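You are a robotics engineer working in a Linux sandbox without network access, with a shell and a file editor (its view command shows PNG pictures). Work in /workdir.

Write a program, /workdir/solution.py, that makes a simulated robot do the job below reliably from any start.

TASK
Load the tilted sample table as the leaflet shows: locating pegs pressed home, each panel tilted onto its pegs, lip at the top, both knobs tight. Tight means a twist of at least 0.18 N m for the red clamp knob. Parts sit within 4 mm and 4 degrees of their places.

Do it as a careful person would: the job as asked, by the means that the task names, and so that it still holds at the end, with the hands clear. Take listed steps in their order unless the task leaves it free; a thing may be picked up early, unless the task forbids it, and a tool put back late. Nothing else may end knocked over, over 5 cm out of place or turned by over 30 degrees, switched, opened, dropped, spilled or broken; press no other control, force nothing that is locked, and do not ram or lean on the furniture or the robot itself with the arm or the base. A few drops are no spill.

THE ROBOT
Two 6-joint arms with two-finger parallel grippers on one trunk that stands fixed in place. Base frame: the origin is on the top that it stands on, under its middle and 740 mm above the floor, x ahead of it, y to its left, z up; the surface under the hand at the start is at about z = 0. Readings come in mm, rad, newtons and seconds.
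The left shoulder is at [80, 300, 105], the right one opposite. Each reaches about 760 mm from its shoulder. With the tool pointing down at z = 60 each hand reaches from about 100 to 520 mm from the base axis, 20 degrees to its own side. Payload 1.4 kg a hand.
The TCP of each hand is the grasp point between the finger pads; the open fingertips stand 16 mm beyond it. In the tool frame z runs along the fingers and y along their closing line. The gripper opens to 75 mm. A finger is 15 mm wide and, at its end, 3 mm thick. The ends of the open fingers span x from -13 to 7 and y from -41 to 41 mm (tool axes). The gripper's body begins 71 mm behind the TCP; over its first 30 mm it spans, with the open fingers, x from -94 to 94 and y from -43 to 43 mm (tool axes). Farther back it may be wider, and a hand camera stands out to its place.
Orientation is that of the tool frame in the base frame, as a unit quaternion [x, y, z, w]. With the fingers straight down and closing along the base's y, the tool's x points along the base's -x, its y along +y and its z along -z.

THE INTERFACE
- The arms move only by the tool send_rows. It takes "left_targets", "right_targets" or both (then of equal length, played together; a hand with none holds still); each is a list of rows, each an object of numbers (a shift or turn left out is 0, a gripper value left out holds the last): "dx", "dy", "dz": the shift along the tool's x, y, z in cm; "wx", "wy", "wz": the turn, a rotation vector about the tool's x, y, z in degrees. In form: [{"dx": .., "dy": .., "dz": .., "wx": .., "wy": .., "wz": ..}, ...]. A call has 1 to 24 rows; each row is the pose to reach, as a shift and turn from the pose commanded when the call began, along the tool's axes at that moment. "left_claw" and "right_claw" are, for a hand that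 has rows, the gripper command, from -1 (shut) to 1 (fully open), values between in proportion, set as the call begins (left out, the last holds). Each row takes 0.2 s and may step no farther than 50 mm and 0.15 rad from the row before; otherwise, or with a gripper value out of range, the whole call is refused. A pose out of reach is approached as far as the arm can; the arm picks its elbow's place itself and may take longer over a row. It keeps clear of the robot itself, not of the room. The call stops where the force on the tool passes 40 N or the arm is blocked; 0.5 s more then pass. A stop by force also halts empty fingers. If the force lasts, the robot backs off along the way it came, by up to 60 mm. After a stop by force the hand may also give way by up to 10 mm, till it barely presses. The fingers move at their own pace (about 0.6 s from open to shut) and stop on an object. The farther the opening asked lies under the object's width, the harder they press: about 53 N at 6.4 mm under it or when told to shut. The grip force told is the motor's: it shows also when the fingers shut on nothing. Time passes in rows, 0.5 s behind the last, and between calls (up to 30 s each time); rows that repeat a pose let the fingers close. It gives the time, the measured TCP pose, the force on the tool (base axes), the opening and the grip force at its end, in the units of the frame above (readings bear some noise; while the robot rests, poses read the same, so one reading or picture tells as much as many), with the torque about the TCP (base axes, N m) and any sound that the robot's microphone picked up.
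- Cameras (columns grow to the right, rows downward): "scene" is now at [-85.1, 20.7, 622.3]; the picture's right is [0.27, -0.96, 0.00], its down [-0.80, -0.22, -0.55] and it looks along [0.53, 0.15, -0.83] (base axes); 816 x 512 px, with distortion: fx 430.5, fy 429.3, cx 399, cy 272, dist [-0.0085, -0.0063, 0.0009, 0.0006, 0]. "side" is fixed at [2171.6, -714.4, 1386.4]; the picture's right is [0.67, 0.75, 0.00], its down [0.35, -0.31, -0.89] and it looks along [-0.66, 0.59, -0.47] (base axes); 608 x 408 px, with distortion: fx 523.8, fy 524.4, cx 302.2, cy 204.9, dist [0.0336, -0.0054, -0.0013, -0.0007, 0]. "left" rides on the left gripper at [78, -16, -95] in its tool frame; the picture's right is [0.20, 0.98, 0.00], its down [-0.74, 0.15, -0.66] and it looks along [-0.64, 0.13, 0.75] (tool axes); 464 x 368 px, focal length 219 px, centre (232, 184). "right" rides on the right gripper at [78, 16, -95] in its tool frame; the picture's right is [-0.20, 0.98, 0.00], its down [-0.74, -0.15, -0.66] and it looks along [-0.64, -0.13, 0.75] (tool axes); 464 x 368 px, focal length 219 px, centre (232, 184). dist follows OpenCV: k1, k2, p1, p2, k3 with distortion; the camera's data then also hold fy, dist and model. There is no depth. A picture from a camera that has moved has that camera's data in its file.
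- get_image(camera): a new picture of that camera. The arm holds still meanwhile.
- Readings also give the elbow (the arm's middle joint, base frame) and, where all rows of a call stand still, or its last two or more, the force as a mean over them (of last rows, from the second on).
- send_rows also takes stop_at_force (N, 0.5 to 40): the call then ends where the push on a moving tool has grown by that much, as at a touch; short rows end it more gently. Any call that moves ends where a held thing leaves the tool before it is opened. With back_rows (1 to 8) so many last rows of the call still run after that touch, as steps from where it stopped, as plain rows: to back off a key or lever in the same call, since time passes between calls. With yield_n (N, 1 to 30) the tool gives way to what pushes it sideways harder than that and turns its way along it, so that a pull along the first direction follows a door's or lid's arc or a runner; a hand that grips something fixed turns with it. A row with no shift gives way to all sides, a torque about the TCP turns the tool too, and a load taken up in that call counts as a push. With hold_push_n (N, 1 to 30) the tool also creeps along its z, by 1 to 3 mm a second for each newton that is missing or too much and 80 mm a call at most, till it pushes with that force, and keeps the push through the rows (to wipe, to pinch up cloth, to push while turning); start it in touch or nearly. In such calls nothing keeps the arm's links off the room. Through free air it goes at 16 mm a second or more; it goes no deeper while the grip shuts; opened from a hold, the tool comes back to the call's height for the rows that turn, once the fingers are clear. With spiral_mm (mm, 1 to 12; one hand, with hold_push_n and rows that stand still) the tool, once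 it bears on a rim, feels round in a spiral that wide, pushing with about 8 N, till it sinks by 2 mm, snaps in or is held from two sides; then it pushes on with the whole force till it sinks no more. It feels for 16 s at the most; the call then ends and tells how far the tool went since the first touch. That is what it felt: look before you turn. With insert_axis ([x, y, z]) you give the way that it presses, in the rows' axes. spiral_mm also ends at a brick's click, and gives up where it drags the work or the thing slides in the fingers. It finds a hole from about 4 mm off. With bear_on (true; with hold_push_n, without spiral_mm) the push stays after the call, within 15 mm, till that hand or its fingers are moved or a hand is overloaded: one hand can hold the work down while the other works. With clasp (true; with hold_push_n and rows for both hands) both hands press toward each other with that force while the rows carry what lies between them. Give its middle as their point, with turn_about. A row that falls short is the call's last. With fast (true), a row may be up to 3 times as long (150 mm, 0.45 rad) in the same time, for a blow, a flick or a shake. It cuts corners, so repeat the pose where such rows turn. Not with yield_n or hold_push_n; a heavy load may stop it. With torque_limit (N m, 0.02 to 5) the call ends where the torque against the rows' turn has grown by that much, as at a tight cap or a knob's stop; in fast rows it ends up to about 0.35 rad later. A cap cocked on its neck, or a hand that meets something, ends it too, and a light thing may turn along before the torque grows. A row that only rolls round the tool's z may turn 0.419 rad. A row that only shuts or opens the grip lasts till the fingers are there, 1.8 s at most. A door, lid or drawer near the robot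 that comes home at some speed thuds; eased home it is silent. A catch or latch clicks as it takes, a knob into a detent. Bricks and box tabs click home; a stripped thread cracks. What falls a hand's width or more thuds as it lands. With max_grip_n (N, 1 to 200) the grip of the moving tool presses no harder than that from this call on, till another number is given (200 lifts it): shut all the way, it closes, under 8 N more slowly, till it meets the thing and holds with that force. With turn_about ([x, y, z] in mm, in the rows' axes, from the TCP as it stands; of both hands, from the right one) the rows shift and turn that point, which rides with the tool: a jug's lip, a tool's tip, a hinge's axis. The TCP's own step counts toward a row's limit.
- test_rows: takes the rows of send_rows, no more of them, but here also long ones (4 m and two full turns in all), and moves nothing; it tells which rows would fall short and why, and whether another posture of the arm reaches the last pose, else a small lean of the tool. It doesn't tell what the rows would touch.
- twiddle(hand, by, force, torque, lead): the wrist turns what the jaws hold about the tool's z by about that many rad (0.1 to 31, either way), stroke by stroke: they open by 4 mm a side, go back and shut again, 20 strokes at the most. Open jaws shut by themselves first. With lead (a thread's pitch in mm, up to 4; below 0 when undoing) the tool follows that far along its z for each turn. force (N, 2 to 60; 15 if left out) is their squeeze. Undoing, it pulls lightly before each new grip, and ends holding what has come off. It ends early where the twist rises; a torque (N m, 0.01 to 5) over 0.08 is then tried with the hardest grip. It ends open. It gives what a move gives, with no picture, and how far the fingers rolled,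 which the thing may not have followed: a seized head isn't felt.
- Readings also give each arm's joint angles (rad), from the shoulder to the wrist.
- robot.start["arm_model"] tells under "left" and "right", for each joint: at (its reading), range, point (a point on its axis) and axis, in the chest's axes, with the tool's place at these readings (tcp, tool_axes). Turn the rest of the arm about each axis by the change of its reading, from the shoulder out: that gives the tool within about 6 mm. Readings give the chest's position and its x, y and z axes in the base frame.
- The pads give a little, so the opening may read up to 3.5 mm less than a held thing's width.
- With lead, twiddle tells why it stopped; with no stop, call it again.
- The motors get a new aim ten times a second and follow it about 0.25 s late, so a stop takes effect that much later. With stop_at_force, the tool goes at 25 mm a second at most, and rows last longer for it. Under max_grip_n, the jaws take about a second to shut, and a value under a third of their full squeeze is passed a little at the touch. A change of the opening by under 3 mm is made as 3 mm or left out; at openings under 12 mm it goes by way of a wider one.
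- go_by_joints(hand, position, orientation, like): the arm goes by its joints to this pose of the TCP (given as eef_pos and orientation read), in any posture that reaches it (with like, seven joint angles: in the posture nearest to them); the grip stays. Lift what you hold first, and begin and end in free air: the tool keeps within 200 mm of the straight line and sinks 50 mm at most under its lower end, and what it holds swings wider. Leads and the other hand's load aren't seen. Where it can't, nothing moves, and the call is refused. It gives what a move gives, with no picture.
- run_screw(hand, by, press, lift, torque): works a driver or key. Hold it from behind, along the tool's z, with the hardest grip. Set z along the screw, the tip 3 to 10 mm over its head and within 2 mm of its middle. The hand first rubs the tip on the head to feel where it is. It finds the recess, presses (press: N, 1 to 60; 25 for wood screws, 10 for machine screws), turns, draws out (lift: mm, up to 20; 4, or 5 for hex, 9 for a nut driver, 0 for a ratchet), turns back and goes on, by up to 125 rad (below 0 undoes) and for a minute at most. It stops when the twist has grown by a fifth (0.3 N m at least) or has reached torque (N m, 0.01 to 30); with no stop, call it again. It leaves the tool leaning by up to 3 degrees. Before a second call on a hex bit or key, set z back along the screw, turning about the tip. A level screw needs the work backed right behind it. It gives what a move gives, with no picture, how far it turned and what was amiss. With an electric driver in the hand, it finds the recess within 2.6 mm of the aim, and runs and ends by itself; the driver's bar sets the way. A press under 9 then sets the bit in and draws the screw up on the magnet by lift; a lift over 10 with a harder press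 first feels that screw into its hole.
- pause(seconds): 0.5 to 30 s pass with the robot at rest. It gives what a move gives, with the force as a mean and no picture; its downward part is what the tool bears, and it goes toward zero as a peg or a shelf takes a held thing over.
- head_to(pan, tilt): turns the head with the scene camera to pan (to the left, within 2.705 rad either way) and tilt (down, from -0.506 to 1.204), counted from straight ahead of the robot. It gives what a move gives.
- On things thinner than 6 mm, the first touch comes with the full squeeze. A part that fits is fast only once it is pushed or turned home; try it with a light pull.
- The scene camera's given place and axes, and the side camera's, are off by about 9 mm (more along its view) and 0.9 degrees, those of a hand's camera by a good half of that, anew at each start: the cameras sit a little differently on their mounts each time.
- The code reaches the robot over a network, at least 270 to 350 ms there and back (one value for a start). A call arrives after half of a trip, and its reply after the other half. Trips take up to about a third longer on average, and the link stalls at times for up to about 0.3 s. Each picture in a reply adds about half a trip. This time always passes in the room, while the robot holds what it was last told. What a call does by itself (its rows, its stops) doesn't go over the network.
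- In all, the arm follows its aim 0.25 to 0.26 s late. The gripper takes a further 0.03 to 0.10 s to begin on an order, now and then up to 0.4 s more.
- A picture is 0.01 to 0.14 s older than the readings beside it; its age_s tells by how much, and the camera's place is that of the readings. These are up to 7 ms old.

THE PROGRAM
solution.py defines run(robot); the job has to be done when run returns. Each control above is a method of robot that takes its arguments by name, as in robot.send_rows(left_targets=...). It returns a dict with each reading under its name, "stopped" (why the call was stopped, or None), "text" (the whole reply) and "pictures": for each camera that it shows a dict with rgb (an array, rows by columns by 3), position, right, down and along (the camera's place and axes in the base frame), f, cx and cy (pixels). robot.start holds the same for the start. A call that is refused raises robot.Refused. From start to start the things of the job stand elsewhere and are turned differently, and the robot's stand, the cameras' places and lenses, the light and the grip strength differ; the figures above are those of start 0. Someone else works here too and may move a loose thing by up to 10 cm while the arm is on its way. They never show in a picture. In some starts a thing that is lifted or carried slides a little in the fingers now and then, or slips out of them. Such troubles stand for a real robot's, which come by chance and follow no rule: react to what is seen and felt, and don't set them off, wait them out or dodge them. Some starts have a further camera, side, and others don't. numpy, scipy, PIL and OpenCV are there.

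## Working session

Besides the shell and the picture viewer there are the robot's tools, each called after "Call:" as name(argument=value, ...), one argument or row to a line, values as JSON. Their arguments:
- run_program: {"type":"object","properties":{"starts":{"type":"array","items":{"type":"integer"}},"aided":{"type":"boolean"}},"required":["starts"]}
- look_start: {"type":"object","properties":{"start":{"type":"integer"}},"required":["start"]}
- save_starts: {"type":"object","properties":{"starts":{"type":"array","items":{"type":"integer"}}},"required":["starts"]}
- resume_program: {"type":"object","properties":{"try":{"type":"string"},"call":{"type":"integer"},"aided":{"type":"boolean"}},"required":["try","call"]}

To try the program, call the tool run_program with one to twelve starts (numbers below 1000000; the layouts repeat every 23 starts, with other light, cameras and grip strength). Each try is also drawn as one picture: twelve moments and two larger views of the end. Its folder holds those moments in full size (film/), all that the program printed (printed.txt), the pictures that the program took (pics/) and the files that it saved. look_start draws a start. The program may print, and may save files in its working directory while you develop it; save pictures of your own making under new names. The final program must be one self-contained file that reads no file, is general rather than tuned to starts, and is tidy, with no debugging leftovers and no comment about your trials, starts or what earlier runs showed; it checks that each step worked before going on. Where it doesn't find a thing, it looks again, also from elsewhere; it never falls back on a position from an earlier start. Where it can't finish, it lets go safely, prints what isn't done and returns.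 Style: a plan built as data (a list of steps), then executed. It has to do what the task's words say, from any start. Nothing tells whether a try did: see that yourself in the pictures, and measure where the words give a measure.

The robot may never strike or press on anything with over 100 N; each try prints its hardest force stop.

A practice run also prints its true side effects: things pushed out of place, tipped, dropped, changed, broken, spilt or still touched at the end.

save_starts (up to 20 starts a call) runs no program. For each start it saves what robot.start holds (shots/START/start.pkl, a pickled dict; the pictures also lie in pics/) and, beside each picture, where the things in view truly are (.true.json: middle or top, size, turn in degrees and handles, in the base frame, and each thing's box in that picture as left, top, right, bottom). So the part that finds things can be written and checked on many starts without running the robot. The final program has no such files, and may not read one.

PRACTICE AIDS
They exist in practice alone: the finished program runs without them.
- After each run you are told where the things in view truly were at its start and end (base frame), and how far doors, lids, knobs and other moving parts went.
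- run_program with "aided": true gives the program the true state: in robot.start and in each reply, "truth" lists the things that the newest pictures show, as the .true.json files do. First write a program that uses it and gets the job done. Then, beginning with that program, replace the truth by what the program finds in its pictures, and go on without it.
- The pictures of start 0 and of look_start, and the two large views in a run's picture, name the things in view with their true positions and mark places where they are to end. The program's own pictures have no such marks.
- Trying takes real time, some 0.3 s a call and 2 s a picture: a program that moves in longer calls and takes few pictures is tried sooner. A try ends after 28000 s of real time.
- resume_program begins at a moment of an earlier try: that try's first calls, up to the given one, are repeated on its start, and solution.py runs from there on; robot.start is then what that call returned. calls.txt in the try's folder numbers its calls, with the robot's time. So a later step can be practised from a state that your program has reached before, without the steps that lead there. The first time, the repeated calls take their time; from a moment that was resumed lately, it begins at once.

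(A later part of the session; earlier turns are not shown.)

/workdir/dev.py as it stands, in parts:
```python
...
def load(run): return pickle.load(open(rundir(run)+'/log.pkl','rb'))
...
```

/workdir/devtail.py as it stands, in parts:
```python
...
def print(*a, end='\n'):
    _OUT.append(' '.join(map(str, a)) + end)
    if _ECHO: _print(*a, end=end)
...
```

```bash
cd /workdir && cat src/d_things.py src/e_cell.py
```

```text
# ---------------------------------------------------------------- the loose things
# A panel's frame lies on the middle of its sheet, with y toward the lip; the block's on the
# middle of its top. A peg's lies under its head and a knob's under its flange, with z up the axis.

PANEL = np.array([55.0, 75.0])
SHEET, LIP, REST_HEIGHT = 2.0, 20.0, 30.0
PANEL_HOLES = np.c_[tuple(grid(np.arange(-2, 3) * 16.0, np.arange(-3, 4) * 16.0, [0.0]))]
BLOCK, BLOCK_HEIGHT = np.array([78.0, 50.0]), 20.0
BLOCK_HOLES = np.c_[tuple(grid([-52.0, 0, 52], [-27.0, 27], [0.0]))]
HEAD_RADIUS, HEAD, PIN_RADIUS, PIN = 10.0, 24.0, 3.5, 14.0
CAP_RADIUS, CAP_FOOT, KNOB, FLANGE_RADIUS = 15.0, 11.0, 26.0, 20.0
LEAFLET_LEAN = 25 * DEG
PANELS = ('gold', 'black', 'silver')
HEAD_BODY = np.vstack([circle(HEAD_RADIUS), circle(HEAD_RADIUS, HEAD - 2), circle(HEAD_RADIUS - 2, HEAD)])
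PIN_BODY = np.vstack([circle(PIN_RADIUS, 0, 8), circle(PIN_RADIUS, -PIN, 8)])
CAP_BODY = np.vstack([circle(CAP_RADIUS, CAP_FOOT), circle(CAP_RADIUS, KNOB - 1), circle(CAP_RADIUS - 1, KNOB)])
FLAT_DOUBT = [20, 20, 5, 0.02, 0.02, 0.2]
BOXES = {'peg': [([-10, -10, 0], [10, 10, HEAD]), ([-4, -4, -PIN], [4, 4, 0])],
         'knob': [([-14, -14, 0], [14, 14, KNOB]), ([-19, -19, 0], [19, 19, 4])],
         'block': [([*-BLOCK, -BLOCK_HEIGHT], [*BLOCK, 0])],
         **{name: [([*-PANEL, -SHEET], [*PANEL, 0]), ([-PANEL[X], PANEL[Y] - SHEET, 0], [*PANEL, LIP])] for name in PANELS}}
BALLS = {'peg': np.vstack([balls([0, 0, 7], [0, 0, 17], 11, 2), balls([0, 0, -3], [0, 0, -11], 4, 2)]),
         'knob': np.vstack([[0, 0, 16, 16], np.c_[circle(17, 3, 10), np.full(10, 4)]]),
         'panel': np.vstack([balls([-52, y, z], [52, y, z], 3, 9)
                             for y, z in [(y, -1) for y in np.linspace(-72, 72, 11)] + [(74, 17)]])}
REST_BOX = ([-45, -55, -SHEET - REST_HEIGHT], [45, 55, -SHEET])


@dataclass(eq=False)
class Thing:
    kind: str
    pose: np.ndarray
    seen_from: float = np.inf

    def extent(self):
        return np.vstack([corners(*part) for part in BOXES[self.kind]])

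    def body(self):
        return carry(self.pose, self.extent())

    def balls(self):
        own = BALLS.get(self.kind, BALLS['panel'])
        return np.c_[carry(self.pose, own[:, :3]), own[:, 3]]

    def middle(self):
        return carry(self.pose, [0, 0, {'peg': HEAD / 2, 'knob': KNOB - 8}.get(self.kind, 0)])

    def upright(self):
        return self.pose[Z, Z] > 0.7


def contour(body, contrast=0, count=48):
    """The edges of a convex body, as a function of the eye's place."""
    def edges(eye):
        back = unit(eye - body.mean(0))
        across = unit(np.cross(back, [0.3, 0.5, 0.8]))
        rays = body - eye
        flat = rays @ np.c_[across, np.cross(back, across)] / -(rays @ back)[:, None]
        ring = cv2.convexHull(flat.astype(np.float32), returnPoints=False).ravel()
        ring = np.r_[ring, ring[0]]
        along = np.r_[0, np.cumsum(norm(np.diff(flat[ring], axis=0), axis=-1))]
        at = (np.arange(count) + 0.5) * along[-1] / count
        points = np.c_[tuple(np.interp(at, along, column) for column in body[ring].T)]
        return Edges(points, unit(np.diff(body[ring], axis=0))[np.searchsorted(along, at) - 1], np.full(count, contrast))
    return edges


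def panel_outline(eye):
    (x, y), inner = PANEL, PANEL[Y] - SHEET
    top, low = (y if eye[Z] > LIP else inner), (0 if eye[Y] > -y else -SHEET)
    parts = [Edges.line([-x, -y, low], [x, -y, low], 20)]
    for side in (-1, 1):
        z = -SHEET if side * eye[X] > x else 0
        parts += [Edges.line([side * x, -y, z], [side * x, inner, z], 24), Edges.line([side * x, y, 0], [side * x, y, LIP], 4)]
    parts.append(Edges.line([x, top, LIP], [-x, top, LIP], 20))
    foot_y, foot_z = (inner, 0) if eye[Y] < y else (y, -SHEET)
    return Edges.join(parts + [Edges.line([x, foot_y, foot_z], [-x, foot_y, foot_z], 14)])


def panel_edges(eye):
    return Edges.join([panel_outline(eye), Edges.rings(PANEL_HOLES, 4.0, 8)])


block_outline = contour(corners(*BOXES['block'][0]), 0, 100)


def block_edges(eye):
    return Edges.join([block_outline(eye), Edges.rings(BLOCK_HOLES, 4.0, 8, 1)])


def colours(view):
    """Masks of the bench and of what is dark, pale, gold or red against it."""
    bench = is_bench(view.rgb)
    sample = view.rgb[bench & (view.free > 0)]
    shade = np.median(sample, 0) if len(sample) > 500 else np.array([80.0, 125, 95])
    red, green, blue = np.moveaxis(view.rgb + 3, -1, 0)
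    is_red = (red > 1.6 * green) & (red > 1.35 * blue) & (blue > 0.62 * green) & (red > 0.7 * shade[0])
    gold = (green > 1.45 * blue) & (red > 1.05 * green) & ~is_red
    plain = ~(bench | gold | is_red)
    return {'bench': bench, 'gold': gold, 'knob': is_red,
            'black': ~bench & (green < 0.75 * shade[1]) & ~is_red, 'silver': plain & (red > 1.35 * shade[0])}


def spot_slab(view, mask, free, height, half):
    """Level poses at which a rectangle fills the mask, the best first."""
    cell, eye = 3.0, place(view.camera())
    xs, ys = (eye[axis] + np.arange(-420, 420, cell) for axis in (X, Y))
    pixels = view.project(np.dstack([*np.meshgrid(xs, ys), np.full((len(ys), len(xs)), height)]))
    shown = view.shows(pixels, free) & (view.rays(pixels)[..., Z] < 0)
    votes = (2 * view.sample(mask.astype(np.float32), pixels) - 1) * shown
    offsets = np.dstack(np.meshgrid(*[np.arange(-37, 38) * cell] * 2))
    scores, yaws = [], np.arange(0, np.pi, 5 * DEG)
    for yaw in yaws:
        beyond = (np.abs(offsets @ turn(Z, yaw)[:2, :2]) - half).max(-1)
        inside, around = beyond < -1, (beyond > 3) & (beyond < 16)
        scores.append(cv2.filter2D(votes.astype(np.float32), -1, 0.65 * inside / inside.sum() - 0.35 * around / around.sum(),
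                                   borderType=cv2.BORDER_CONSTANT))
    best, which = np.max(scores, 0), np.argmax(scores, 0)
    for _ in range(3):
        row, column = np.unravel_index(best.argmax(), best.shape)
        if best[row, column] < 0.4:
            return
        yield shift(xs[column], ys[row], height) @ turn(Z, yaws[which[row, column]])
        cv2.circle(best, (int(column), int(row)), 25, -1, -1)


def fit_panel(view, pose, free, doubt=FLAT_DOUBT):
    """Fit a panel, minding that its holes also match when taken a row off."""
    best = view.fit(panel_edges, pose, doubt, (7, 5, 3, 2), free=free)
    for _ in range(3):
        steps = circle(16, count=4) if best.share > 0.6 else circle(8, count=6)
        rivals = [view.fit(panel_edges, best.pose @ shift(*step), doubt, (5, 3, 2), free=free) for step in steps]
        rival = max(rivals, key=lambda fit: fit.support)
        if rival.support <= best.support + 2:
            break
        best = rival
    return view.fit(panel_edges, best.pose, doubt, (2, 2), free=free)


def panel_guesses(view, kind, masks, free):
    """Where a panel was last seen, then where its colour shows, on a rest or on the bench."""
    yield from (panel.pose for panel in view.arm.cell.loose(kind))
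    for height in (REST_HEIGHT + SHEET, SHEET):
        for pose in spot_slab(view, masks[kind], free, height, PANEL):
            yield view.fit(panel_outline, pose @ turn(Z, np.pi * (pose[X, Y] < 0)), [20, 20, 1, 0.005, 0.005, 0.1],
                           (8, 5), free=free).pose


def find_panel(view, kind, masks, free):
    for guess in panel_guesses(view, kind, masks, free):
        fit = fit_panel(view, guess, free)
        turned = view.fit(panel_edges, fit.pose @ turn(Z, np.pi), FLAT_DOUBT, (2, 2), free=free)
        fit = turned if turned.support > fit.support + 8 else fit
        if fit.agreeing > 140 and fit.share > 0.65 and abs(fit.pose[Z, 3] - guess[Z, 3]) < 14:
            return [Thing(kind, fit.pose)]
    return []


def find_block(view, masks, free):
    for pose in spot_slab(view, masks['black'], free, BLOCK_HEIGHT, BLOCK):
        rough = view.fit(block_outline, pose, [20, 20, 2, 0.01, 0.01, 0.2], (8, 5, 3), free=free)
        fit = view.fit(block_edges, rough.pose, FLAT_DOUBT, (4, 3, 2, 2), free=free)
        top = view.silhouette(carry(fit.pose, corners([-60, -40, 0], [60, 40, 0]))) & free
        if fit.agreeing > 50 and fit.share > 0.55 and masks['gold'][top > 0].sum() < 0.01 * top.sum():
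            return [Thing('block', fit.pose)]
    return []


def round_blobs(view, mask, free, height, radius):
    """The middles of the patches of a mask that are as thick as a round thing on the bench would be."""
    mask = cv2.morphologyEx(mask.astype(np.uint8), cv2.MORPH_CLOSE, np.ones((3, 3))) & free
    depth = cv2.GaussianBlur(cv2.distanceTransform(mask, cv2.DIST_L2, 5), (0, 0), 1.5)
    rows, columns = np.nonzero((depth > 2.5) & (depth == cv2.dilate(depth, np.ones((7, 7)))))
    found = []
    for pixel in sorted(zip(columns, rows), key=lambda pixel: -depth[pixel[::-1]]):
        point = view.on_level(pixel, height)
        distance = carry(inv(view.camera()), point)[Z]
        size = (depth[pixel[::-1]] + 1) * distance / view.focal / radius
        if distance < 480 and 0.6 < size < 1.6 and all(norm(point - other) > 1.7 * radius for _, other in found):
            found.append((np.array(pixel, float), point))
    return found


def overlap(view, body, mask, free):
    """How well a body's silhouette fits a mask: 1 where it is filled and nothing lies around it."""
    inside, around = view.silhouette(body), view.silhouette(body, 4)
    around = (around - inside) & free
    return (mask[(inside & free) > 0].sum() / max(inside.sum(), 1)
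            - mask[around > 0].sum() / max(around.sum(), 1))


def stands_out(view, body, ground, free):
    """Whether most of what lies around a body is ground."""
    around = (view.silhouette(body, 12) - view.silhouette(body, 4)) & free
    return ground[around > 0].sum() > 0.5 * around.sum()


def find_knobs(view, masks, free):
    redness = view.rgb[..., 0] - view.rgb[..., 1]
    knobs = []
    for _, point in round_blobs(view, masks['knob'], free, KNOB - 8, CAP_RADIUS):
        fit = view.fit(contour(CAP_BODY, -1), shift(*point[:2]), [20, 20, 2, 1e-3, 1e-3, 1e-3], image=redness, free=free)
        cap = carry(fit.pose, np.vstack([CAP_BODY, circle(FLANGE_RADIUS)]))
        if (fit.agreeing > 26 and overlap(view, carry(fit.pose, CAP_BODY), masks['knob'], free) > 0.55
                and stands_out(view, cap, masks['bench'] | masks['black'], free)):
            knobs.append(Thing('knob', fit.pose))
    return knobs


def lying(point, heading):
    """A peg on its side, with the middle of its head at a point and the head toward a heading."""
    return shift(*point) @ turn(Z, heading) @ turn(Y, np.pi / 2) @ shift(z=-HEAD / 2)


def find_pegs(view, masks, free, block):
    pale, redness, pegs = masks['silver'], view.rgb[..., 0], []
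    holes = [] if block is None else carry(block.pose, BLOCK_HOLES)
    for pixel, point in round_blobs(view, pale, free, HEAD_RADIUS, HEAD_RADIUS):
        raised = view.on_level(pixel, BLOCK_HEIGHT + HEAD / 2)
        if any(norm((raised - hole)[:2]) < 14 for hole in holes):
            fit = view.fit(contour(HEAD_BODY, -1), shift(*raised[:2], BLOCK_HEIGHT), [20, 20, 2, 1e-3, 1e-3, 1e-3],
                           image=redness, free=free)
        else:
            poses = [lying(point, heading) for heading in np.arange(0, np.pi, 12 * DEG)]
            pose = max(poses, key=lambda each: overlap(view, carry(each, HEAD_BODY), pale, free))
            fits = [view.fit(contour(HEAD_BODY, -1), lying(point, np.arctan2(*pose[1::-1, Z]) + angle),
                             [2, 20, 20, 0.3, 1e-3, 1e-3], image=redness, free=free) for angle in (0, np.pi)]
            fit = max(fits, key=lambda each: pin_evidence(view, each.pose, masks) + 0.5 * each.share)
        peg = Thing('peg', fit.pose)
        head = carry(fit.pose, HEAD_BODY)
        if (fit.agreeing > 26 and overlap(view, head, pale, free) > 0.45
                and stands_out(view, head, masks['black' if peg.upright() else 'bench'] | masks['bench'], free)
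                and all(norm(peg.middle() - other.middle()) > 15 for other in pegs)):
            pegs.append(peg)
    return pegs


def pin_evidence(view, pose, masks):
    """The share of the pin's place that differs from the bench, where the head does not hide it."""
    shown = view.silhouette(carry(pose, PIN_BODY)) & (1 - view.silhouette(carry(pose, HEAD_BODY), 1))
    around = view.silhouette(carry(pose, PIN_BODY), 5) & (1 - view.silhouette(carry(pose, HEAD_BODY), 2)) & (1 - shown)
    if not shown.any() or not around.any():
        return 0.3
    difference = norm(view.rgb[shown > 0] - np.median(view.rgb[around > 0], 0), axis=-1)
    return (np.clip(difference / 50, 0, 1).sum() + 0.3 * 6) / (shown.sum() + 6)


def find_leaflet(view, free):
    """How far ahead the foot of the leaflet's board lies, where the view shows it."""
    xs, ys = np.arange(480, 760, 4.0), np.arange(240, 600, 6.0)
    pixels = view.project(np.dstack([*np.meshgrid(xs, ys), np.zeros((len(ys), len(xs)))]))
    masks, shown = colours(view), view.shows(pixels, free)
    pale, bench = (((view.sample(masks[name].astype(np.float32), pixels) > 0.5) & shown) for name in ('silver', 'bench'))
    edge = pale[:, 3:-1] & pale[:, 4:] & bench[:, :-4]
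    feet = xs[2 + edge.argmax(1)[edge.any(1)]]
    if len(feet) >= 8 and norm(place(view.camera())[:2] - [np.median(feet), 420]) < 350:
        return float(np.percentile(feet, 10))


def uncovered(view, but=None):
    """The part of a view that the fixtures do not fill."""
    free = view.free.copy()
    for name, (inward, half) in view.arm.cell.fixtures():
        if name != but:
            free &= 1 - view.silhouette(carry(inv(inward), corners(-half, half)), 3)
    return free


def find_things(view, free):
    """All that lies on the bench in the free part of a view."""
    cell, masks = view.arm.cell, colours(view)
    found = [thing for kind in PANELS if kind not in cell.loaded for thing in find_panel(view, kind, masks, free)]
    rest = free.copy()
    for thing in found:
        rest &= 1 - view.silhouette(thing.body(), 2)
    found += find_block(view, masks, rest & (1 - cv2.dilate(masks['silver'].astype(np.uint8), np.ones((3, 3)))))
    knobs = find_knobs(view, masks, rest)
    for knob in knobs:
        rest &= 1 - view.silhouette(carry(knob.pose, np.vstack([CAP_BODY, circle(FLANGE_RADIUS, 2)])), 1)
    block = next((thing for thing in found + cell.things if thing.kind == 'block'), None)
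    return found + knobs + find_pegs(view, masks, rest, block)


# ---------------------------------------------------------------- the work cell

class Cell:
    """The robot and all that it knows of its bench."""

    def __init__(self, robot):
        self.robot, self.reading = robot, robot.start
        self.chance = np.random.default_rng(0)
        self.left, self.right = self.arms = [Arm(self, hand) for hand in ('left', 'right')]
        self.table_place = None    # x, y and yaw
        self.leaflet_front = None
        self.things = []           # what lies loose on the bench
        self.rests = {}            # the pose of each panel where it lay on its rest
        self.loaded = {}           # what is on the table, with its pose there
        self.lost_at = (300, 0)    # where a thing last went missing

    def call(self, control, **arguments):
        self.reading = getattr(self.robot, control)(**arguments)
        return self.reading

    def other(self, arm):
        return self.right if arm is self.left else self.left

    def table(self):
        return table_pose(*self.table_place)

    def fixtures(self):
        yield 'mast', box(np.eye(4), [-170, -75, 0], [10, 75, 800])
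        for arm in self.arms:
            yield arm.hand, box(shift(*foot(arm.hand)), [-50, -50, 0], [50, 50, 110])
        if self.table_place is not None:
            yield 'table', box(self.table(), [*PLATE[0], -12], [*PLATE[1], 6])
            level = self.table() @ turn(X, -TILT)
            for side in (-1, 1):
                yield 'table', box(level, [side * 169 - 26, -12, -ROW_HEIGHT], [side * 169 + 26, 150, 8 - ROW_HEIGHT])
                yield 'table', box(self.table(), [side * 169 - 10, 0, -60], [side * 169 + 10, 150, 0])
        if self.leaflet_front is not None:
            yield 'leaflet', box(shift(self.leaflet_front) @ turn(Y, LEAFLET_LEAN), [0, 190, 0], [100, 820, 300])
        for name, thing in self.loaded.items():
            for part in BOXES[thing.kind]:
                yield name, box(self.table() @ thing.pose, *part)

    def obstacles(self):
        yield from self.fixtures()
        for pose in self.rests.values():
            yield 'rest', box(pose, *REST_BOX)
        for thing in self.things:
            for part in BOXES[thing.kind]:
                yield thing, box(thing.pose, *part)

    def loose(self, kind):
        return [thing for thing in self.things if thing.kind == kind]


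def park(arm):
    """Bring an arm up and aside, out of the other's way."""
    posture = np.array([-0.7, -0.55, 1.75, 1.15, np.pi / 2, 0])
    if np.abs(arm.joints() - posture).max() > 0.1:
        arm.go(posture)


def sight_table(cell, view, reach=None):
    """Find the table in a view and, where it shows well, learn from it."""
    guess = cell.table() if reach is None else spot_table(view, cell.table(), np.array(reach))
    fit = view.fit(table_edges, guess, [30] * 3 + [0.1] * 3, (8, 6, 4, 3, 2, 2))
    if fit.agreeing < 70 or fit.share < 0.7:
        return False
    view.arm.sightings.append(Sighting.of(view, fit))
    cell.misfits = calibrate(cell)
    return True


TABLE_VIEWS = [  # distance, bearing and dip of the line of sight, roll of the wrist, place in the picture
    (330, 0, 50, None, (0, 0)), (240, -25, 55, -80, (0.1, 0)), (200, 10, 35, -30, (-0.2, 0)),
    (270, -35, 30, 0, (0.3, -0.1)), (210, 0, 65, 30, (0, 0)), (250, 10, 45, 85, (0, -0.1)),
    (190, -30, 40, 60, (0, 0.1)), (300, -10, 55, 10, (-0.2, 0))]


def line_of_sight(bearing, dip):
    return np.array([np.cos(bearing) * np.cos(dip), np.sin(bearing) * np.cos(dip), -np.sin(dip)])


def study_table(cell, hand):
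    """Look at the table from many sides, to learn its place and the arm's errors."""
    arm = getattr(cell, hand)
    park(cell.other(arm))
    if cell.table_place is None:
        cell.table_place = np.array([350.0, 100, 0])
        arm.go(viewpoint(arm, carry(cell.table(), table_marks() * [1.5, 1, 1]), 420, line_of_sight(0, 50 * DEG)))
        sight_table(cell, View(arm), (170, 70))
    for k, (distance, bearing, dip, roll, aside) in enumerate(TABLE_VIEWS):
        marks = table_marks()
        marks = marks[SIDE[hand] * marks[:, X] > 130 - 1.1 * distance]
        toward = line_of_sight(-SIDE[hand] * bearing * DEG, dip * DEG)
        arm.go(viewpoint(arm, carry(cell.table(), marks), distance, toward, roll and roll * DEG, aside))
        sight_table(cell, View(arm), [(50, 50), (40, 40), (20, 20), None][min(len(arm.sightings), 3)])


def look(arm):
    """Take a picture, bring what is known of the loose things up to date and give those seen."""
    cell, view = arm.cell, View(arm)
    cell.leaflet_front = find_leaflet(view, uncovered(view, 'leaflet')) or cell.leaflet_front
    free = uncovered(view)
    found = find_things(view, free)
    eye, seen = place(view.camera()), []
    for new in found:
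        new.seen_from = norm(new.middle() - eye)
        same = [old for old in cell.loose(new.kind) if old not in seen and
                (new.kind not in ('peg', 'knob') or norm(old.middle() - new.middle()) < 18)]
        old = min(same, key=lambda old: norm(old.middle() - new.middle()), default=None)
        if old is None:
            cell.things.append(new)
        elif new.seen_from < max(old.seen_from, 260) or norm(old.middle() - new.middle()) > 12:
            old.pose, old.seen_from = new.pose, new.seen_from
        seen.append(old or new)
        if new.kind in PANELS and new.pose[Z, 3] > REST_HEIGHT / 2:
            cell.rests[new.kind] = seen[-1].pose
    pale, bench = colours(view)['silver'], is_bench(view.rgb)
    for old in cell.things[:]:
        pixel = view.project(old.middle())
        if old not in seen and norm(old.middle() - eye) < 400 and view.shows(pixel, free):
            column, row = pixel.astype(int)
            patch = (~pale if old.kind == 'peg' else bench)[row - 3:row + 4, column - 3:column + 4]
            if patch.mean() > 0.7:
                cell.things.remove(old)
                cell.lost_at = old.middle()[:2]
    return seen


def look_at(arm, point, distance=290, swing=0.0):
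    """Look down at a point on the bench."""
    park(arm.cell.other(arm))
    bearing = np.arctan2(*(point - foot(arm.hand))[1::-1]) + swing
    arm.go(viewpoint(arm, point, distance, line_of_sight(bearing, 66 * DEG)), FULL_OPENING)
    return look(arm)


SURVEY = {'left': [(200, 200), (220, 380), (140, 470), (430, 450), (520, 400)],
          'right': [(130, -90), (280, -20), (280, -220), (230, -400), (430, -400), (450, -190), (580, -150), (600, -370)]}


def survey(cell, hand):
    """Look over an arm's side of the bench."""
    for x, y in SURVEY[hand]:
        look_at(getattr(cell, hand), np.array([x, y, 15.0]))


STOCK = {'block': 1, 'peg': 6, 'knob': 2, **dict.fromkeys(PANELS, 1)}


def missing(cell, kinds=STOCK):
    """The kinds of which fewer are accounted for than the job has."""
    known = cell.things + list(cell.loaded.values()) + [arm.held for arm in cell.arms if arm.held]
    return [kind for kind in kinds if sum(thing.kind == kind for thing in known) < STOCK[kind]]


def search(cell, found, looks=None):
    """Look over the bench, outward from where a thing went missing and from two sides, till found() holds."""
    spots = np.c_[tuple(grid(np.arange(130, 700, 130.0), np.arange(-520, 600, 130.0)))]
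    spots = np.vstack([cell.lost_at, spots[np.argsort(norm(spots - cell.lost_at, axis=-1))]])
    for (swing, distance), (x, y) in itertools.product(((0.5, 290), (-0.8, 240)), spots[:looks]):
        if found():
            return
        try:
            look_at(cell.left if y > 60 else cell.right, np.array([x, y, 15.0]), distance, swing)
        except Setback:
            continue


def take_stock(cell):
    """Search on for whatever the survey has not shown."""
    search(cell, lambda: not missing(cell))


def fetchable(cell, kind):
    """The loose things of a kind, after a search for any that has gone missing."""
    search(cell, lambda: not missing(cell, [kind]), 4)
    search(cell, lambda: cell.loose(kind))
    if not cell.loose(kind):
        raise Setback(f'no {kind} is to be found')
    return cell.loose(kind)
```

```bash
cd /workdir && cat replay.py dev.py exp/full.py devtail.py summ.py calls.py show.py ed.py | head -330
```

```text
"""replay(run, upto): the run's own program on its logged replies, stopping before call upto+1; gives (namespace, cell, traceback frames)"""
import pickle,glob,sys,numpy as np
class Halt(BaseException): pass
def replay(run,upto,start=None,source=None):
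    a=str(run).split('_');folder=glob.glob(f'/workdir/runs/{int(a[0]):03d}_start'+(a[1] if len(a)>1 else '*'))[0]
    d=pickle.load(open(folder+'/log.pkl','rb'));ns={'__name__':'prog'}
    import types;m=types.ModuleType('prog');sys.modules['prog']=m;ns=m.__dict__
    exec(compile(source or open(folder+'/solution.py').read(),'prog','exec'),ns)
    ck=max(k for k in d['ck'] if k<=upto) if start is None else start
    class R:
        class Refused(Exception): pass
        n=ck
        def __getattr__(s,name):
            def g(**kw):
                if s.n>=upto: s.last=(name,kw);raise Halt()
                s.n+=1;e=d['log'][s.n-d['first']];assert e[0]==name,(s.n,e[0],name);return e[2]
            return g
    cell=ns['_loads'](d['ck'][ck][1]);cell.robot=R();ns['_ECHO']=False
    try: ns['experiment'](cell)
    except Halt:
        tb=sys.exc_info()[2];fr=[]
        while tb: fr.append(tb.tb_frame);tb=tb.tb_next
        return ns,cell,{f.f_code.co_name:f.f_locals for f in fr}
"""offline access to the program's names and to logged runs"""
import glob,pickle,sys,os
from tools import *
exec(compile(''.join(open(f).read() for f in sorted(glob.glob('/workdir/src/*.py')))+open('/workdir/devtail.py').read(),'prog','exec'))
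class Fake:
    Refused=RuntimeError
    def __init__(s,start): s.start=start;s.n=0;s.next=None
    def get_image(s,camera): return s.next
def rundir(run):
    a=str(run).split('_');return glob.glob(f'/workdir/runs/{int(a[0]):03d}_start'+(a[1] if len(a)>1 else '*'))[0]
def load(run): return pickle.load(open(rundir(run)+'/log.pkl','rb'))
def cell_of(d,call=None):
    c=_loads(d['end'] if call is None else d['ck'][call][1]);c.robot=Fake(None)
    for a in c.arms:
        if not hasattr(a,'stand'): a.stand=np.zeros(6)
    return c
def entry(d,call): return d['log'][call-d['first']]
def reading_at(d,call):
    while 'time' not in entry(d,call)[2]: call-=1
    return entry(d,call)[2]
def view_of(d,cell,v):
    if isinstance(v,int): v=[w for w in d['views'] if w['call']==v][0]
    arm=getattr(cell,v['hand']);arm.heading=v['heading'];cell.reading=reading_at(d,v['call'])
    cell.robot.next=entry(d,v['call'])[2];cell.robot.n=v['call'];w=View(arm);_VIEWS.clear();w.raw=cell.robot.next['pictures'][v['hand']]['rgb'];w.truth=cell.robot.next.get('truth');return w
def dots(view,pts,s=2,col=(255,0,0),im=None,mask=False):
    if im is None:
        im=view.raw.copy()
        if mask: im[view.free==0]//=2
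        im=up(im,s)
    pts=np.asarray(pts,float).reshape(-1,3);seen=carry(inv(view.camera()),pts)
    for p in (view.flatten(seen[seen[:,2]>10])+.5)*s-.5:
        if abs(p).max()<5000: cv2.circle(im,(int(round(p[0])),int(round(p[1]))),0 if s<2 else 1,col,-1)
    return im
def recal(d,n=17):
    """the logged study of the table, done again with the present code"""
    c=cell_of(d)
    vs=[view_of(d,c,v) for v in d['views'][:n]]
    fits=[v.fit(table_edges,c.table(),[30]*3+[.1]*3,(5,3,2,2)) for v in vs]
    S_=[(v.arm,Sighting.of(v,f)) for v,f in zip(vs,fits) if f.share>.7 and f.agreeing>=70]
    for a in c.arms: a.sightings=[s for b,s in S_ if b is a]
    c.misfits=calibrate(c);return c
def truth_pose(t):
    M=shift(*t['centre'])@turn(2,t['yaw']*DEG)
    return M
def true_table(c): return shift(332+50*round((c.table_place[0]-332)/50),50*round(c.table_place[1]/50),63.5)@turn(Z,-np.pi/2)@turn(X,47*DEG)
def experiment(cell):
    first = getattr(cell, 'step', 0)
    if not hasattr(cell, 'lost_at'): cell.lost_at = (300, 0); first = 14
    for k, step in list(enumerate(PLAN))[first:]:
        cell.step = k; mark(cell, step.title)
        if k == 5: print(cell.table_place, cell.leaflet_front, [(t.kind[:3], t.middle().round().tolist()) for t in cell.things])
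        if not carry_out(cell, step):
            print('NOT DONE', step.title); break
    else: print('ALL DONE', cell.reading['time'])
    carry_out(cell, Step('withdraw', withdraw))
    print('setbacks:', [l[11:].strip()[:70] for l in _OUT if l.startswith(('Setback', 'While'))], 'NOT DONE' if any('NOT DONE' in l for l in _OUT) else 'DONE')

# ================= development harness (not part of the final program)
import pickle as _pk, traceback as _tb, time as _time
np.set_printoptions(suppress=True, precision=2, linewidth=200)
class _Rec:
    def __init__(s, robot, n=0):
        s.r = robot; s.start = robot.start; s.log = [('start', {}, robot.start)]; s.Refused = robot.Refused; s.n = n; s.truth = {}
    def __getattr__(s, name):
        f = getattr(s.r, name)
        def g(**kw):
            try: r = f(**kw)
            except s.Refused as e: print('REFUSED', s.n, e); raise
            s.n += 1; s.log.append((name, kw, r)); return r
        return g
_VIEWS = []
_vinit = View.__init__
def _vi(self, arm, *a, **k):
    _vinit(self, arm, *a, **k); self.call = arm.cell.robot.n; _VIEWS.append(self)
View.__init__ = _vi
def _freeze(cell):
    r = cell.robot; cell.robot = None
    rd = cell.reading; cell.reading = {k: v for k, v in rd.items() if k != 'pictures'}
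    try: return _dumps(cell)
    finally: cell.robot = r; cell.reading = rd
def _pack(o, memo):
    if id(o) in memo: return ('ref', memo[id(o)])
    if type(o).__name__ in globals() and globals()[type(o).__name__] is type(o) and type(o).__module__ == Cell.__module__:
        memo[id(o)] = len(memo)
        return ('obj', type(o).__name__, {k: _pack(v, memo) for k, v in o.__dict__.items()})
    if isinstance(o, (list, tuple)): return (type(o).__name__, [_pack(v, memo) for v in o])
    if isinstance(o, dict): return ('dict', {k: _pack(v, memo) for k, v in o.items()})
    return ('val', o)
def _unpack(p, memo):
    if p[0] == 'ref': return memo[p[1]]
    if p[0] == 'obj':
        o = object.__new__(globals()[p[1]]); memo.append(o)
        for k, v in p[2].items(): o.__dict__[k] = _unpack(v, memo)
        return o
    if p[0] == 'list': return [_unpack(v, memo) for v in p[1]]
    if p[0] == 'tuple': return tuple(_unpack(v, memo) for v in p[1])
    if p[0] == 'dict': return {k: _unpack(v, memo) for k, v in p[1].items()}
    return p[1]
def _dumps(o): return _pk.dumps(_pack(o, {}))
def _loads(b): return _unpack(_pk.loads(b), [])
_CK = {}; _T0 = _time.time()
def mark(cell, tag):
    _CK[cell.robot.n] = (tag, _freeze(cell)); print(f'--- {tag} call {cell.robot.n} t {cell.reading["time"]} real {_time.time() - _T0:.0f}')
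def _finish(rec, cell):
    views = [dict(call=v.call, hand=v.arm.hand, read=v.read, heading=v.heading, opening=v.opening) for v in _VIEWS]
    _pk.dump(dict(log=rec.log, ck=_CK, views=views, end=_freeze(cell) if cell else None, first=rec.n - len(rec.log) + 1), open('log.pkl', 'wb'))
_OUT = []
_print = print
def print(*a, end='\n'):
    _OUT.append(' '.join(map(str, a)) + end)
    if _ECHO: _print(*a, end=end)
_ECHO = True
def run(robot):
    global _ECHO
    _ECHO = False
    t0 = _time.process_time(); cell = None
    rec = _Rec(robot, _RESUME[0] if _RESUME else 0)
    try:
        if _RESUME:
            cell = _loads(_RESUME[1]); cell.robot = rec
        else:
            cell = Cell(rec)
        experiment(cell)
    except Exception:
        print(_tb.format_exc()[-1500:])
    _finish(rec, cell)
    open('out.txt', 'w').write(''.join(_OUT))
    _print(''.join(_OUT[-1:])[-_TAIL:])
    _print('calls', rec.n, 'pictures', len(_VIEWS), 'cpu', round(_time.process_time() - t0, 1))
_TAIL = 400
"""summ.py RUN: one line a start"""
import glob,sys,re
for f in sorted(glob.glob(f'/workdir/runs/{int(sys.argv[1]):03d}_*/out.txt'),key=lambda f:int(re.findall(r'start(\d+)',f)[0])):
    s=open(f).read();parts=re.split(r'--- ',s)[1:];o=[]
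    for p in parts:
        h=p.split('\n')[0]
        if 'peg' in h[:10]: o.append('p%d'%len(re.findall(r'\d+: ',p))+'h'*p.count('handover')+'r'*p.count('put '))
        elif 'tilt' in h: o.append('P%d'%p.count('flat')+'r'*p.count('put '))
        elif 'start the' in h: o.append('k%d'%p.count('rise')+'r'*p.count('put '))
        elif 'tighten' in h: o.append('t'+(re.findall(r'tight (\d+)',p) or ['?'])[0])
    print(f.split('/')[3],' '.join(o),'| slip?',s.count('SLIP?'),'|',re.findall(r'real (\d+)',s)[-1],re.findall(r'ALL DONE \d+|NOT DONE.*',s))
    for l in re.findall(r'(?:Setback in|While|REFUSED|Traceback|\w*Error).*',s): print('     ',l[:170])
"""calls.py RUN a b"""
from dev import *
d=load(sys.argv[1])
for c in range(int(sys.argv[2]),int(sys.argv[3])+1):
    n,kw,r=entry(d,c)
    if 'time' not in r: print(c,n,kw);continue
    h='left' if 'left_targets' in kw or kw.get('hand')=='left' else 'right'
    extra=[l for l in r['text'].split('\n') if not l.startswith(('left','right','chest','head pan','time'))]
    print(c,n,h[0],r['time'],len(kw.get(h+'_targets',[])),{k:(np.round(v,2).tolist() if not isinstance(v,str) else v) for k,v in kw.items() if 'targets' not in k},r[h+'_eef_pos'],'F',r[h+'_ft_force'],r.get(h+'_mean force',''),'w',r[h+'_gripper_width'],extra)
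"""show.py RUN first last [scale]: the pictures of a run"""
from dev import *
d=load(sys.argv[1]);vs=d['views'][int(sys.argv[2]):(int(sys.argv[3]) or None)];s=float(sys.argv[4]) if len(sys.argv)>4 else 1
ims=[up(entry(d,v['call'])[2]['pictures'][v['hand']]['rgb'],s) for v in vs]
save('a',montage(ims,min(len(ims),int(1900/464/s)),[f"{v['call']}{v['hand'][0]}" for v in vs]))
def sub(f,a,b,n=1):
    s=open(f).read();assert s.count(a)>=1,(f,a);open(f,'w').write(s.replace(a,b) if n==0 else s.replace(a,b,n))
def cut(f,start,end,new):
    s=open(f).read();i=s.index(start);j=len(s) if end is None else s.index(end,i+1);open(f,'w').write(s[:i]+new+s[j:])
A,B,C,DT,D,E,F,G,H=['/workdir/src/'+n+'.py' for n in 'a_geometry b_robot c_camera d_table d_things e_cell f_hands g_jobs h_plan'.split()]
```

```bash
cd /workdir && python3 summ.py 41 | cut -c1-700; ls runs | tail -14; ls runs/041_start7
```

```text
041_start1 p3 p4 p18 p0 | slip? 1 | 493 ['NOT DONE press peg 3 home', 'NOT DONE']
      Setback in "press peg 3 home": the fingers were held up on their way in.
      Setback in "press peg 3 home": the peg does not keep still.
      Setback in "press peg 3 home": the fingers were held up on their way in.
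      Setback in "press peg 3 home": the peg does not keep still.
      Setback in "press peg 3 home": the fingers were held up on their way in.
041_start4 p32hhrrr | slip? 4 | 716 ['NOT DONE press peg 6 home', 'NOT DONE']
      Setback in "press peg 6 home": peg 6 did not go home.
      Setback in "press peg 6 home": the peg does not show in the other hand.
      Setback in "press peg 6 home": the peg is not where it was seen.
      Setback in "press peg 6 home": the peg does not show in the other hand.
      Setback in "press peg 6 home": the right hand cannot get at the peg.
041_start5 p1 p1 p2h p1hr p2hr p3hr P1 P1 P1 k1r t25 k7r t25 | slip? 3 | 1373 ['ALL DONE 1262']
      Setback in "press peg 1 home": no free spot for the peg.
041_start6 p1 p10h p11h p1h p4hr p0rrr | slip? 1 | 786 ['NOT DONE press peg 1 home', 'NOT DONE']
      Setback in "press peg 1 home": the fingers missed the peg.
      Setback in "press peg 1 home": the peg is not where it was seen.
      Setback in "press peg 1 home": no free spot for the peg.
      Setback in "press peg 1 home": no free spot for the peg.
      Setback in "press peg 1 home": no free spot for the peg.
041_start7 p1 p1 p2 p0rrrrr | slip? 0 | 357 ['NOT DONE press peg 3 home', 'NOT DONE']
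      Setback in "press peg 3 home": no free spot for the peg.
      Setback in "press peg 3 home": no free spot for the peg.
      Setback in "press peg 3 home": no free spot for the peg.
      Setback in "press peg 3 home": no free spot for the peg.
      Setback in "press peg 3 home": no free spot for the peg.
041_start8 p7hhr p1hrrrr p1hrr p0rr | slip? 0 | 821 ['NOT DONE press peg 3 home', 'NOT DONE']
      Setback in "press peg 6 home": peg 6 did not go home.
      Setback in "press peg 6 home": the left hand cannot get at the peg.
      Setback in "press peg 5 home": no free spot for the peg.
      Setback in "press peg 5 home": no free spot for the peg.
      Setback in "press peg 5 home": no free spot for the peg.
      Setback in "press peg 4 home": no free spot for the peg.
      Setback in "press peg 3 home": the peg is not where it was seen.
      Setback in "press peg 3 home": the peg is not where it was seen.
      Setback in "press peg 3 home": the peg is not where it was seen.
      Setback in "press peg 3 home": no free spot for the peg.
      Setback in "press peg 3 home": no free spot for the peg.
041_start9 p2 p7 p4h p3h p3hrr p0 | slip? 0 | 1109 ['NOT DONE press peg 1 home', 'NOT DONE']
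      Setback in "press peg 2 home": no free spot for the peg.
      Setback in "press peg 2 home": no free spot for the peg.
      Setback in "press peg 1 home": no peg can be taken.
      Setback in "press peg 1 home": no peg can be taken.
      Setback in "press peg 1 home": no peg can be taken.
      Setback in "press peg 1 home": no peg can be taken.
      Setback in "press peg 1 home": no peg can be taken.
041_start10 p2 p1 p3h p3h p2hr p0rrrrr | slip? 0 | 636 ['NOT DONE press peg 1 home', 'NOT DONE']
      Setback in "press peg 2 home": no free spot for the peg.
      Setback in "press peg 1 home": no free spot for the peg.
      Setback in "press peg 1 home": no free spot for the peg.
      Setback in "press peg 1 home": no free spot for the peg.
      Setback in "press peg 1 home": no free spot for the peg.
      Setback in "press peg 1 home": no free spot for the peg.
041_start11 p1 p1 p1 p2h p5hrrrr p5hr P1 P1 P1 k3r t25 k1r t25 | slip? 2 | 1489 ['ALL DONE 1428']
      Setback in "press peg 2 home": no free spot for the peg.
      Setback in "press peg 2 home": no free spot for the peg.
      Setback in "press peg 2 home": no free spot for the peg.
      Setback in "press peg 1 home": no free spot for the peg.
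      Setback in "start the left knob": the fingers were held up on their way in.
      Setback in "start the left knob": the fingers were held up on their way in.
      Setback in "start the left knob": the fingers were held up on their way in.
      Setback in "start the right knob": the right hand cannot get at the knob.
      Setback in "start the right knob": no free spot for the knob.
041_start12 p1 p3 p1 p0 | slip? 0 | 353 ['NOT DONE press peg 3 home', 'NOT DONE']
      Setback in "press peg 3 home": the right hand cannot get at the peg.
      Setback in "press peg 3 home": the peg is not where it was seen.
      Setback in "press peg 3 home": the peg is not where it was seen.
      Setback in "press peg 3 home": the peg is not where it was seen.
      Setback in "press peg 3 home": the peg is not where it was seen.
041_start14 p1 p1 p1 p2h p3hhr p0rrrrr | slip? 1 | 566 ['NOT DONE press peg 1 home', 'NOT DONE']
      Setback in "press peg 2 home": the peg does not show in the other hand.
      Setback in "press peg 1 home": no free spot for the peg.
      Setback in "press peg 1 home": no free spot for the peg.
      Setback in "press peg 1 home": no free spot for the peg.
      Setback in "press peg 1 home": no free spot for the peg.
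      Setback in "press peg 1 home": no free spot for the peg.
041_start22 p3 p5 p3 p1h p0 | slip? 1 | 587 ['NOT DONE press peg 2 home', 'NOT DONE']
      Setback in "press peg 2 home": the peg is not where it was seen.
      Setback in "press peg 2 home": the fingers were held up on their way in.
      Setback in "press peg 2 home": the peg does not keep still.
      Setback in "press peg 2 home": the fingers were held up on their way in.
      Setback in "press peg 2 home": the peg does not keep still.
040_start2
040_start3
041_start1
041_start10
041_start11
041_start12
041_start14
041_start22
041_start4
041_start5
041_start6
041_start7
041_start8
041_start9
calls.txt
film
film.png
log.pkl
out.txt
pics
printed.txt
solution.py
```

```bash
cd /workdir && cut -c1-420 runs/041_start7/out.txt | tail -22; python3 - <<'E'
import pickle,numpy as np
L=pickle.load(open('layouts.pkl','rb'))
print(type(L)); k=list(L)[0] if isinstance(L,dict) else 0; print(L[k])
E
```

```text
--- survey the right of the bench call 50 t 113.5 real 181
--- find all parts call 66 t 148.7 real 236
--- press peg 6 home call 66 t 148.7 real 236
[330.68 152.11   0.  ] 548.0 [('blo', [231.0, -69.0, 20.0]), ('peg', [258.0, -18.0, 31.0]), ('peg', [258.0, -69.0, 31.0]), ('sil', [194.0, 419.0, 33.0]), ('gol', [414.0, 422.0, 32.0]), ('peg', [287.0, -204.0, 10.0]), ('peg', [204.0, -122.0, 32.0]), ('peg', [152.0, -32.0, 10.0]), ('peg', [298.0, -127.0, 9.0]), ('kno', [546.0, -261.0, 18.0]), ('kno', [465.0, -335.0, 19.0]), ('bla', [559.0, -94.0, 31.0])]
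held 12 0.8 [ 0.6 -0.1  0.4  0.  -0.1 -0. ] table 102 0.94 [ 0.1 -0.6 -0.3] 0: 0.4 -0.9 9.7 > 8.4; 18 [ 0.3 -2.5  2.6]  25 [ 0.9 -3.1 -2.1] snap right [ 2.4 -1.  -1.4]
--- press peg 5 home call 82 t 181.8 real 282
held 13 0.81 [ 0.7 -0.2  0.8  0.  -0.  -0. ] table 127 0.8 [-0.5 -0.4  0.6] 0: 0.7 -0.7 9.7 > 5.7; 18 [ 0.6 -2.6 -1.8] snap right [ 1.7 -1.8 -2. ]
--- press peg 4 home call 98 t 211.4 real 315
held 11 1.0 [ 1.8  0.   1.2 -0.   0.2  0. ] table 147 0.83 [-0.2  0.1 -0.3] 0: -2.7 -0.1 14.4 > 14.1; 1: 1.9 1.4 11.3 > 6.2; 18 [ 3.1  3.3 -1.4] snap right [-0.2  2.3 -0.7]
--- press peg 3 home call 117 t 249.6 real 357
Setback in "press peg 3 home": no free spot for the peg.
put peg [ 282. -242.   10.]
Setback in "press peg 3 home": no free spot for the peg.
put peg [ 281. -256.   10.]
Setback in "press peg 3 home": no free spot for the peg.
put peg [ 283. -243.   10.]
Setback in "press peg 3 home": no free spot for the peg.
put peg [ 282. -247.   10.]
Setback in "press peg 3 home": no free spot for the peg.
put peg [ 282. -245.   10.]
NOT DONE press peg 3 home
setbacks: ['"press peg 3 home": no free spot for the peg.', '"press peg 3 home": no free spot for the peg.', '"press peg 3 home": no free spot for the peg.', '"press peg 3 home": no free spot for the peg.', '"press peg 3 home": no free spot for the peg.'] NOT DONE
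<class 'dict'>
[('batch tag carton', [700.0, -435.0, 45.0], -101.0, 0.0), ('black sample panel', [523.0, -87.0, 41.0], -61.0, 0.0), ('gold sample panel', [440.0, 510.0, 41.0], -112.0, 0.0), ('peg block', [265.0, -120.0, 10.0], -90.0, 0.0), ('red clamp knob', [417.0, -219.0, 13.0], -47.0, 0.0), ('red clamp knob', [435.0, -332.0, 13.0], -76.0, 0.0), ('silver sample panel', [152.0, 460.0, 41.0], -122.0, 0.0), ('white locating peg', [220.0, 33.0, 10.0], -3.0, 90.0), ('white locating peg', [238.0, -120.0, 25.0], -90.0, 0.0), ('white locating peg', [277.0, -253.0, 10.0], 42.0, 90.0), ('white locating peg', [277.0, 3.0, 10.0], -16.0, 90.0), ('white locating peg', [292.0, -172.0, 25.0], -90.0, 0.0), ('white locating peg', [292.0, -120.0, 25.0], -90.0, 0.0)]
```

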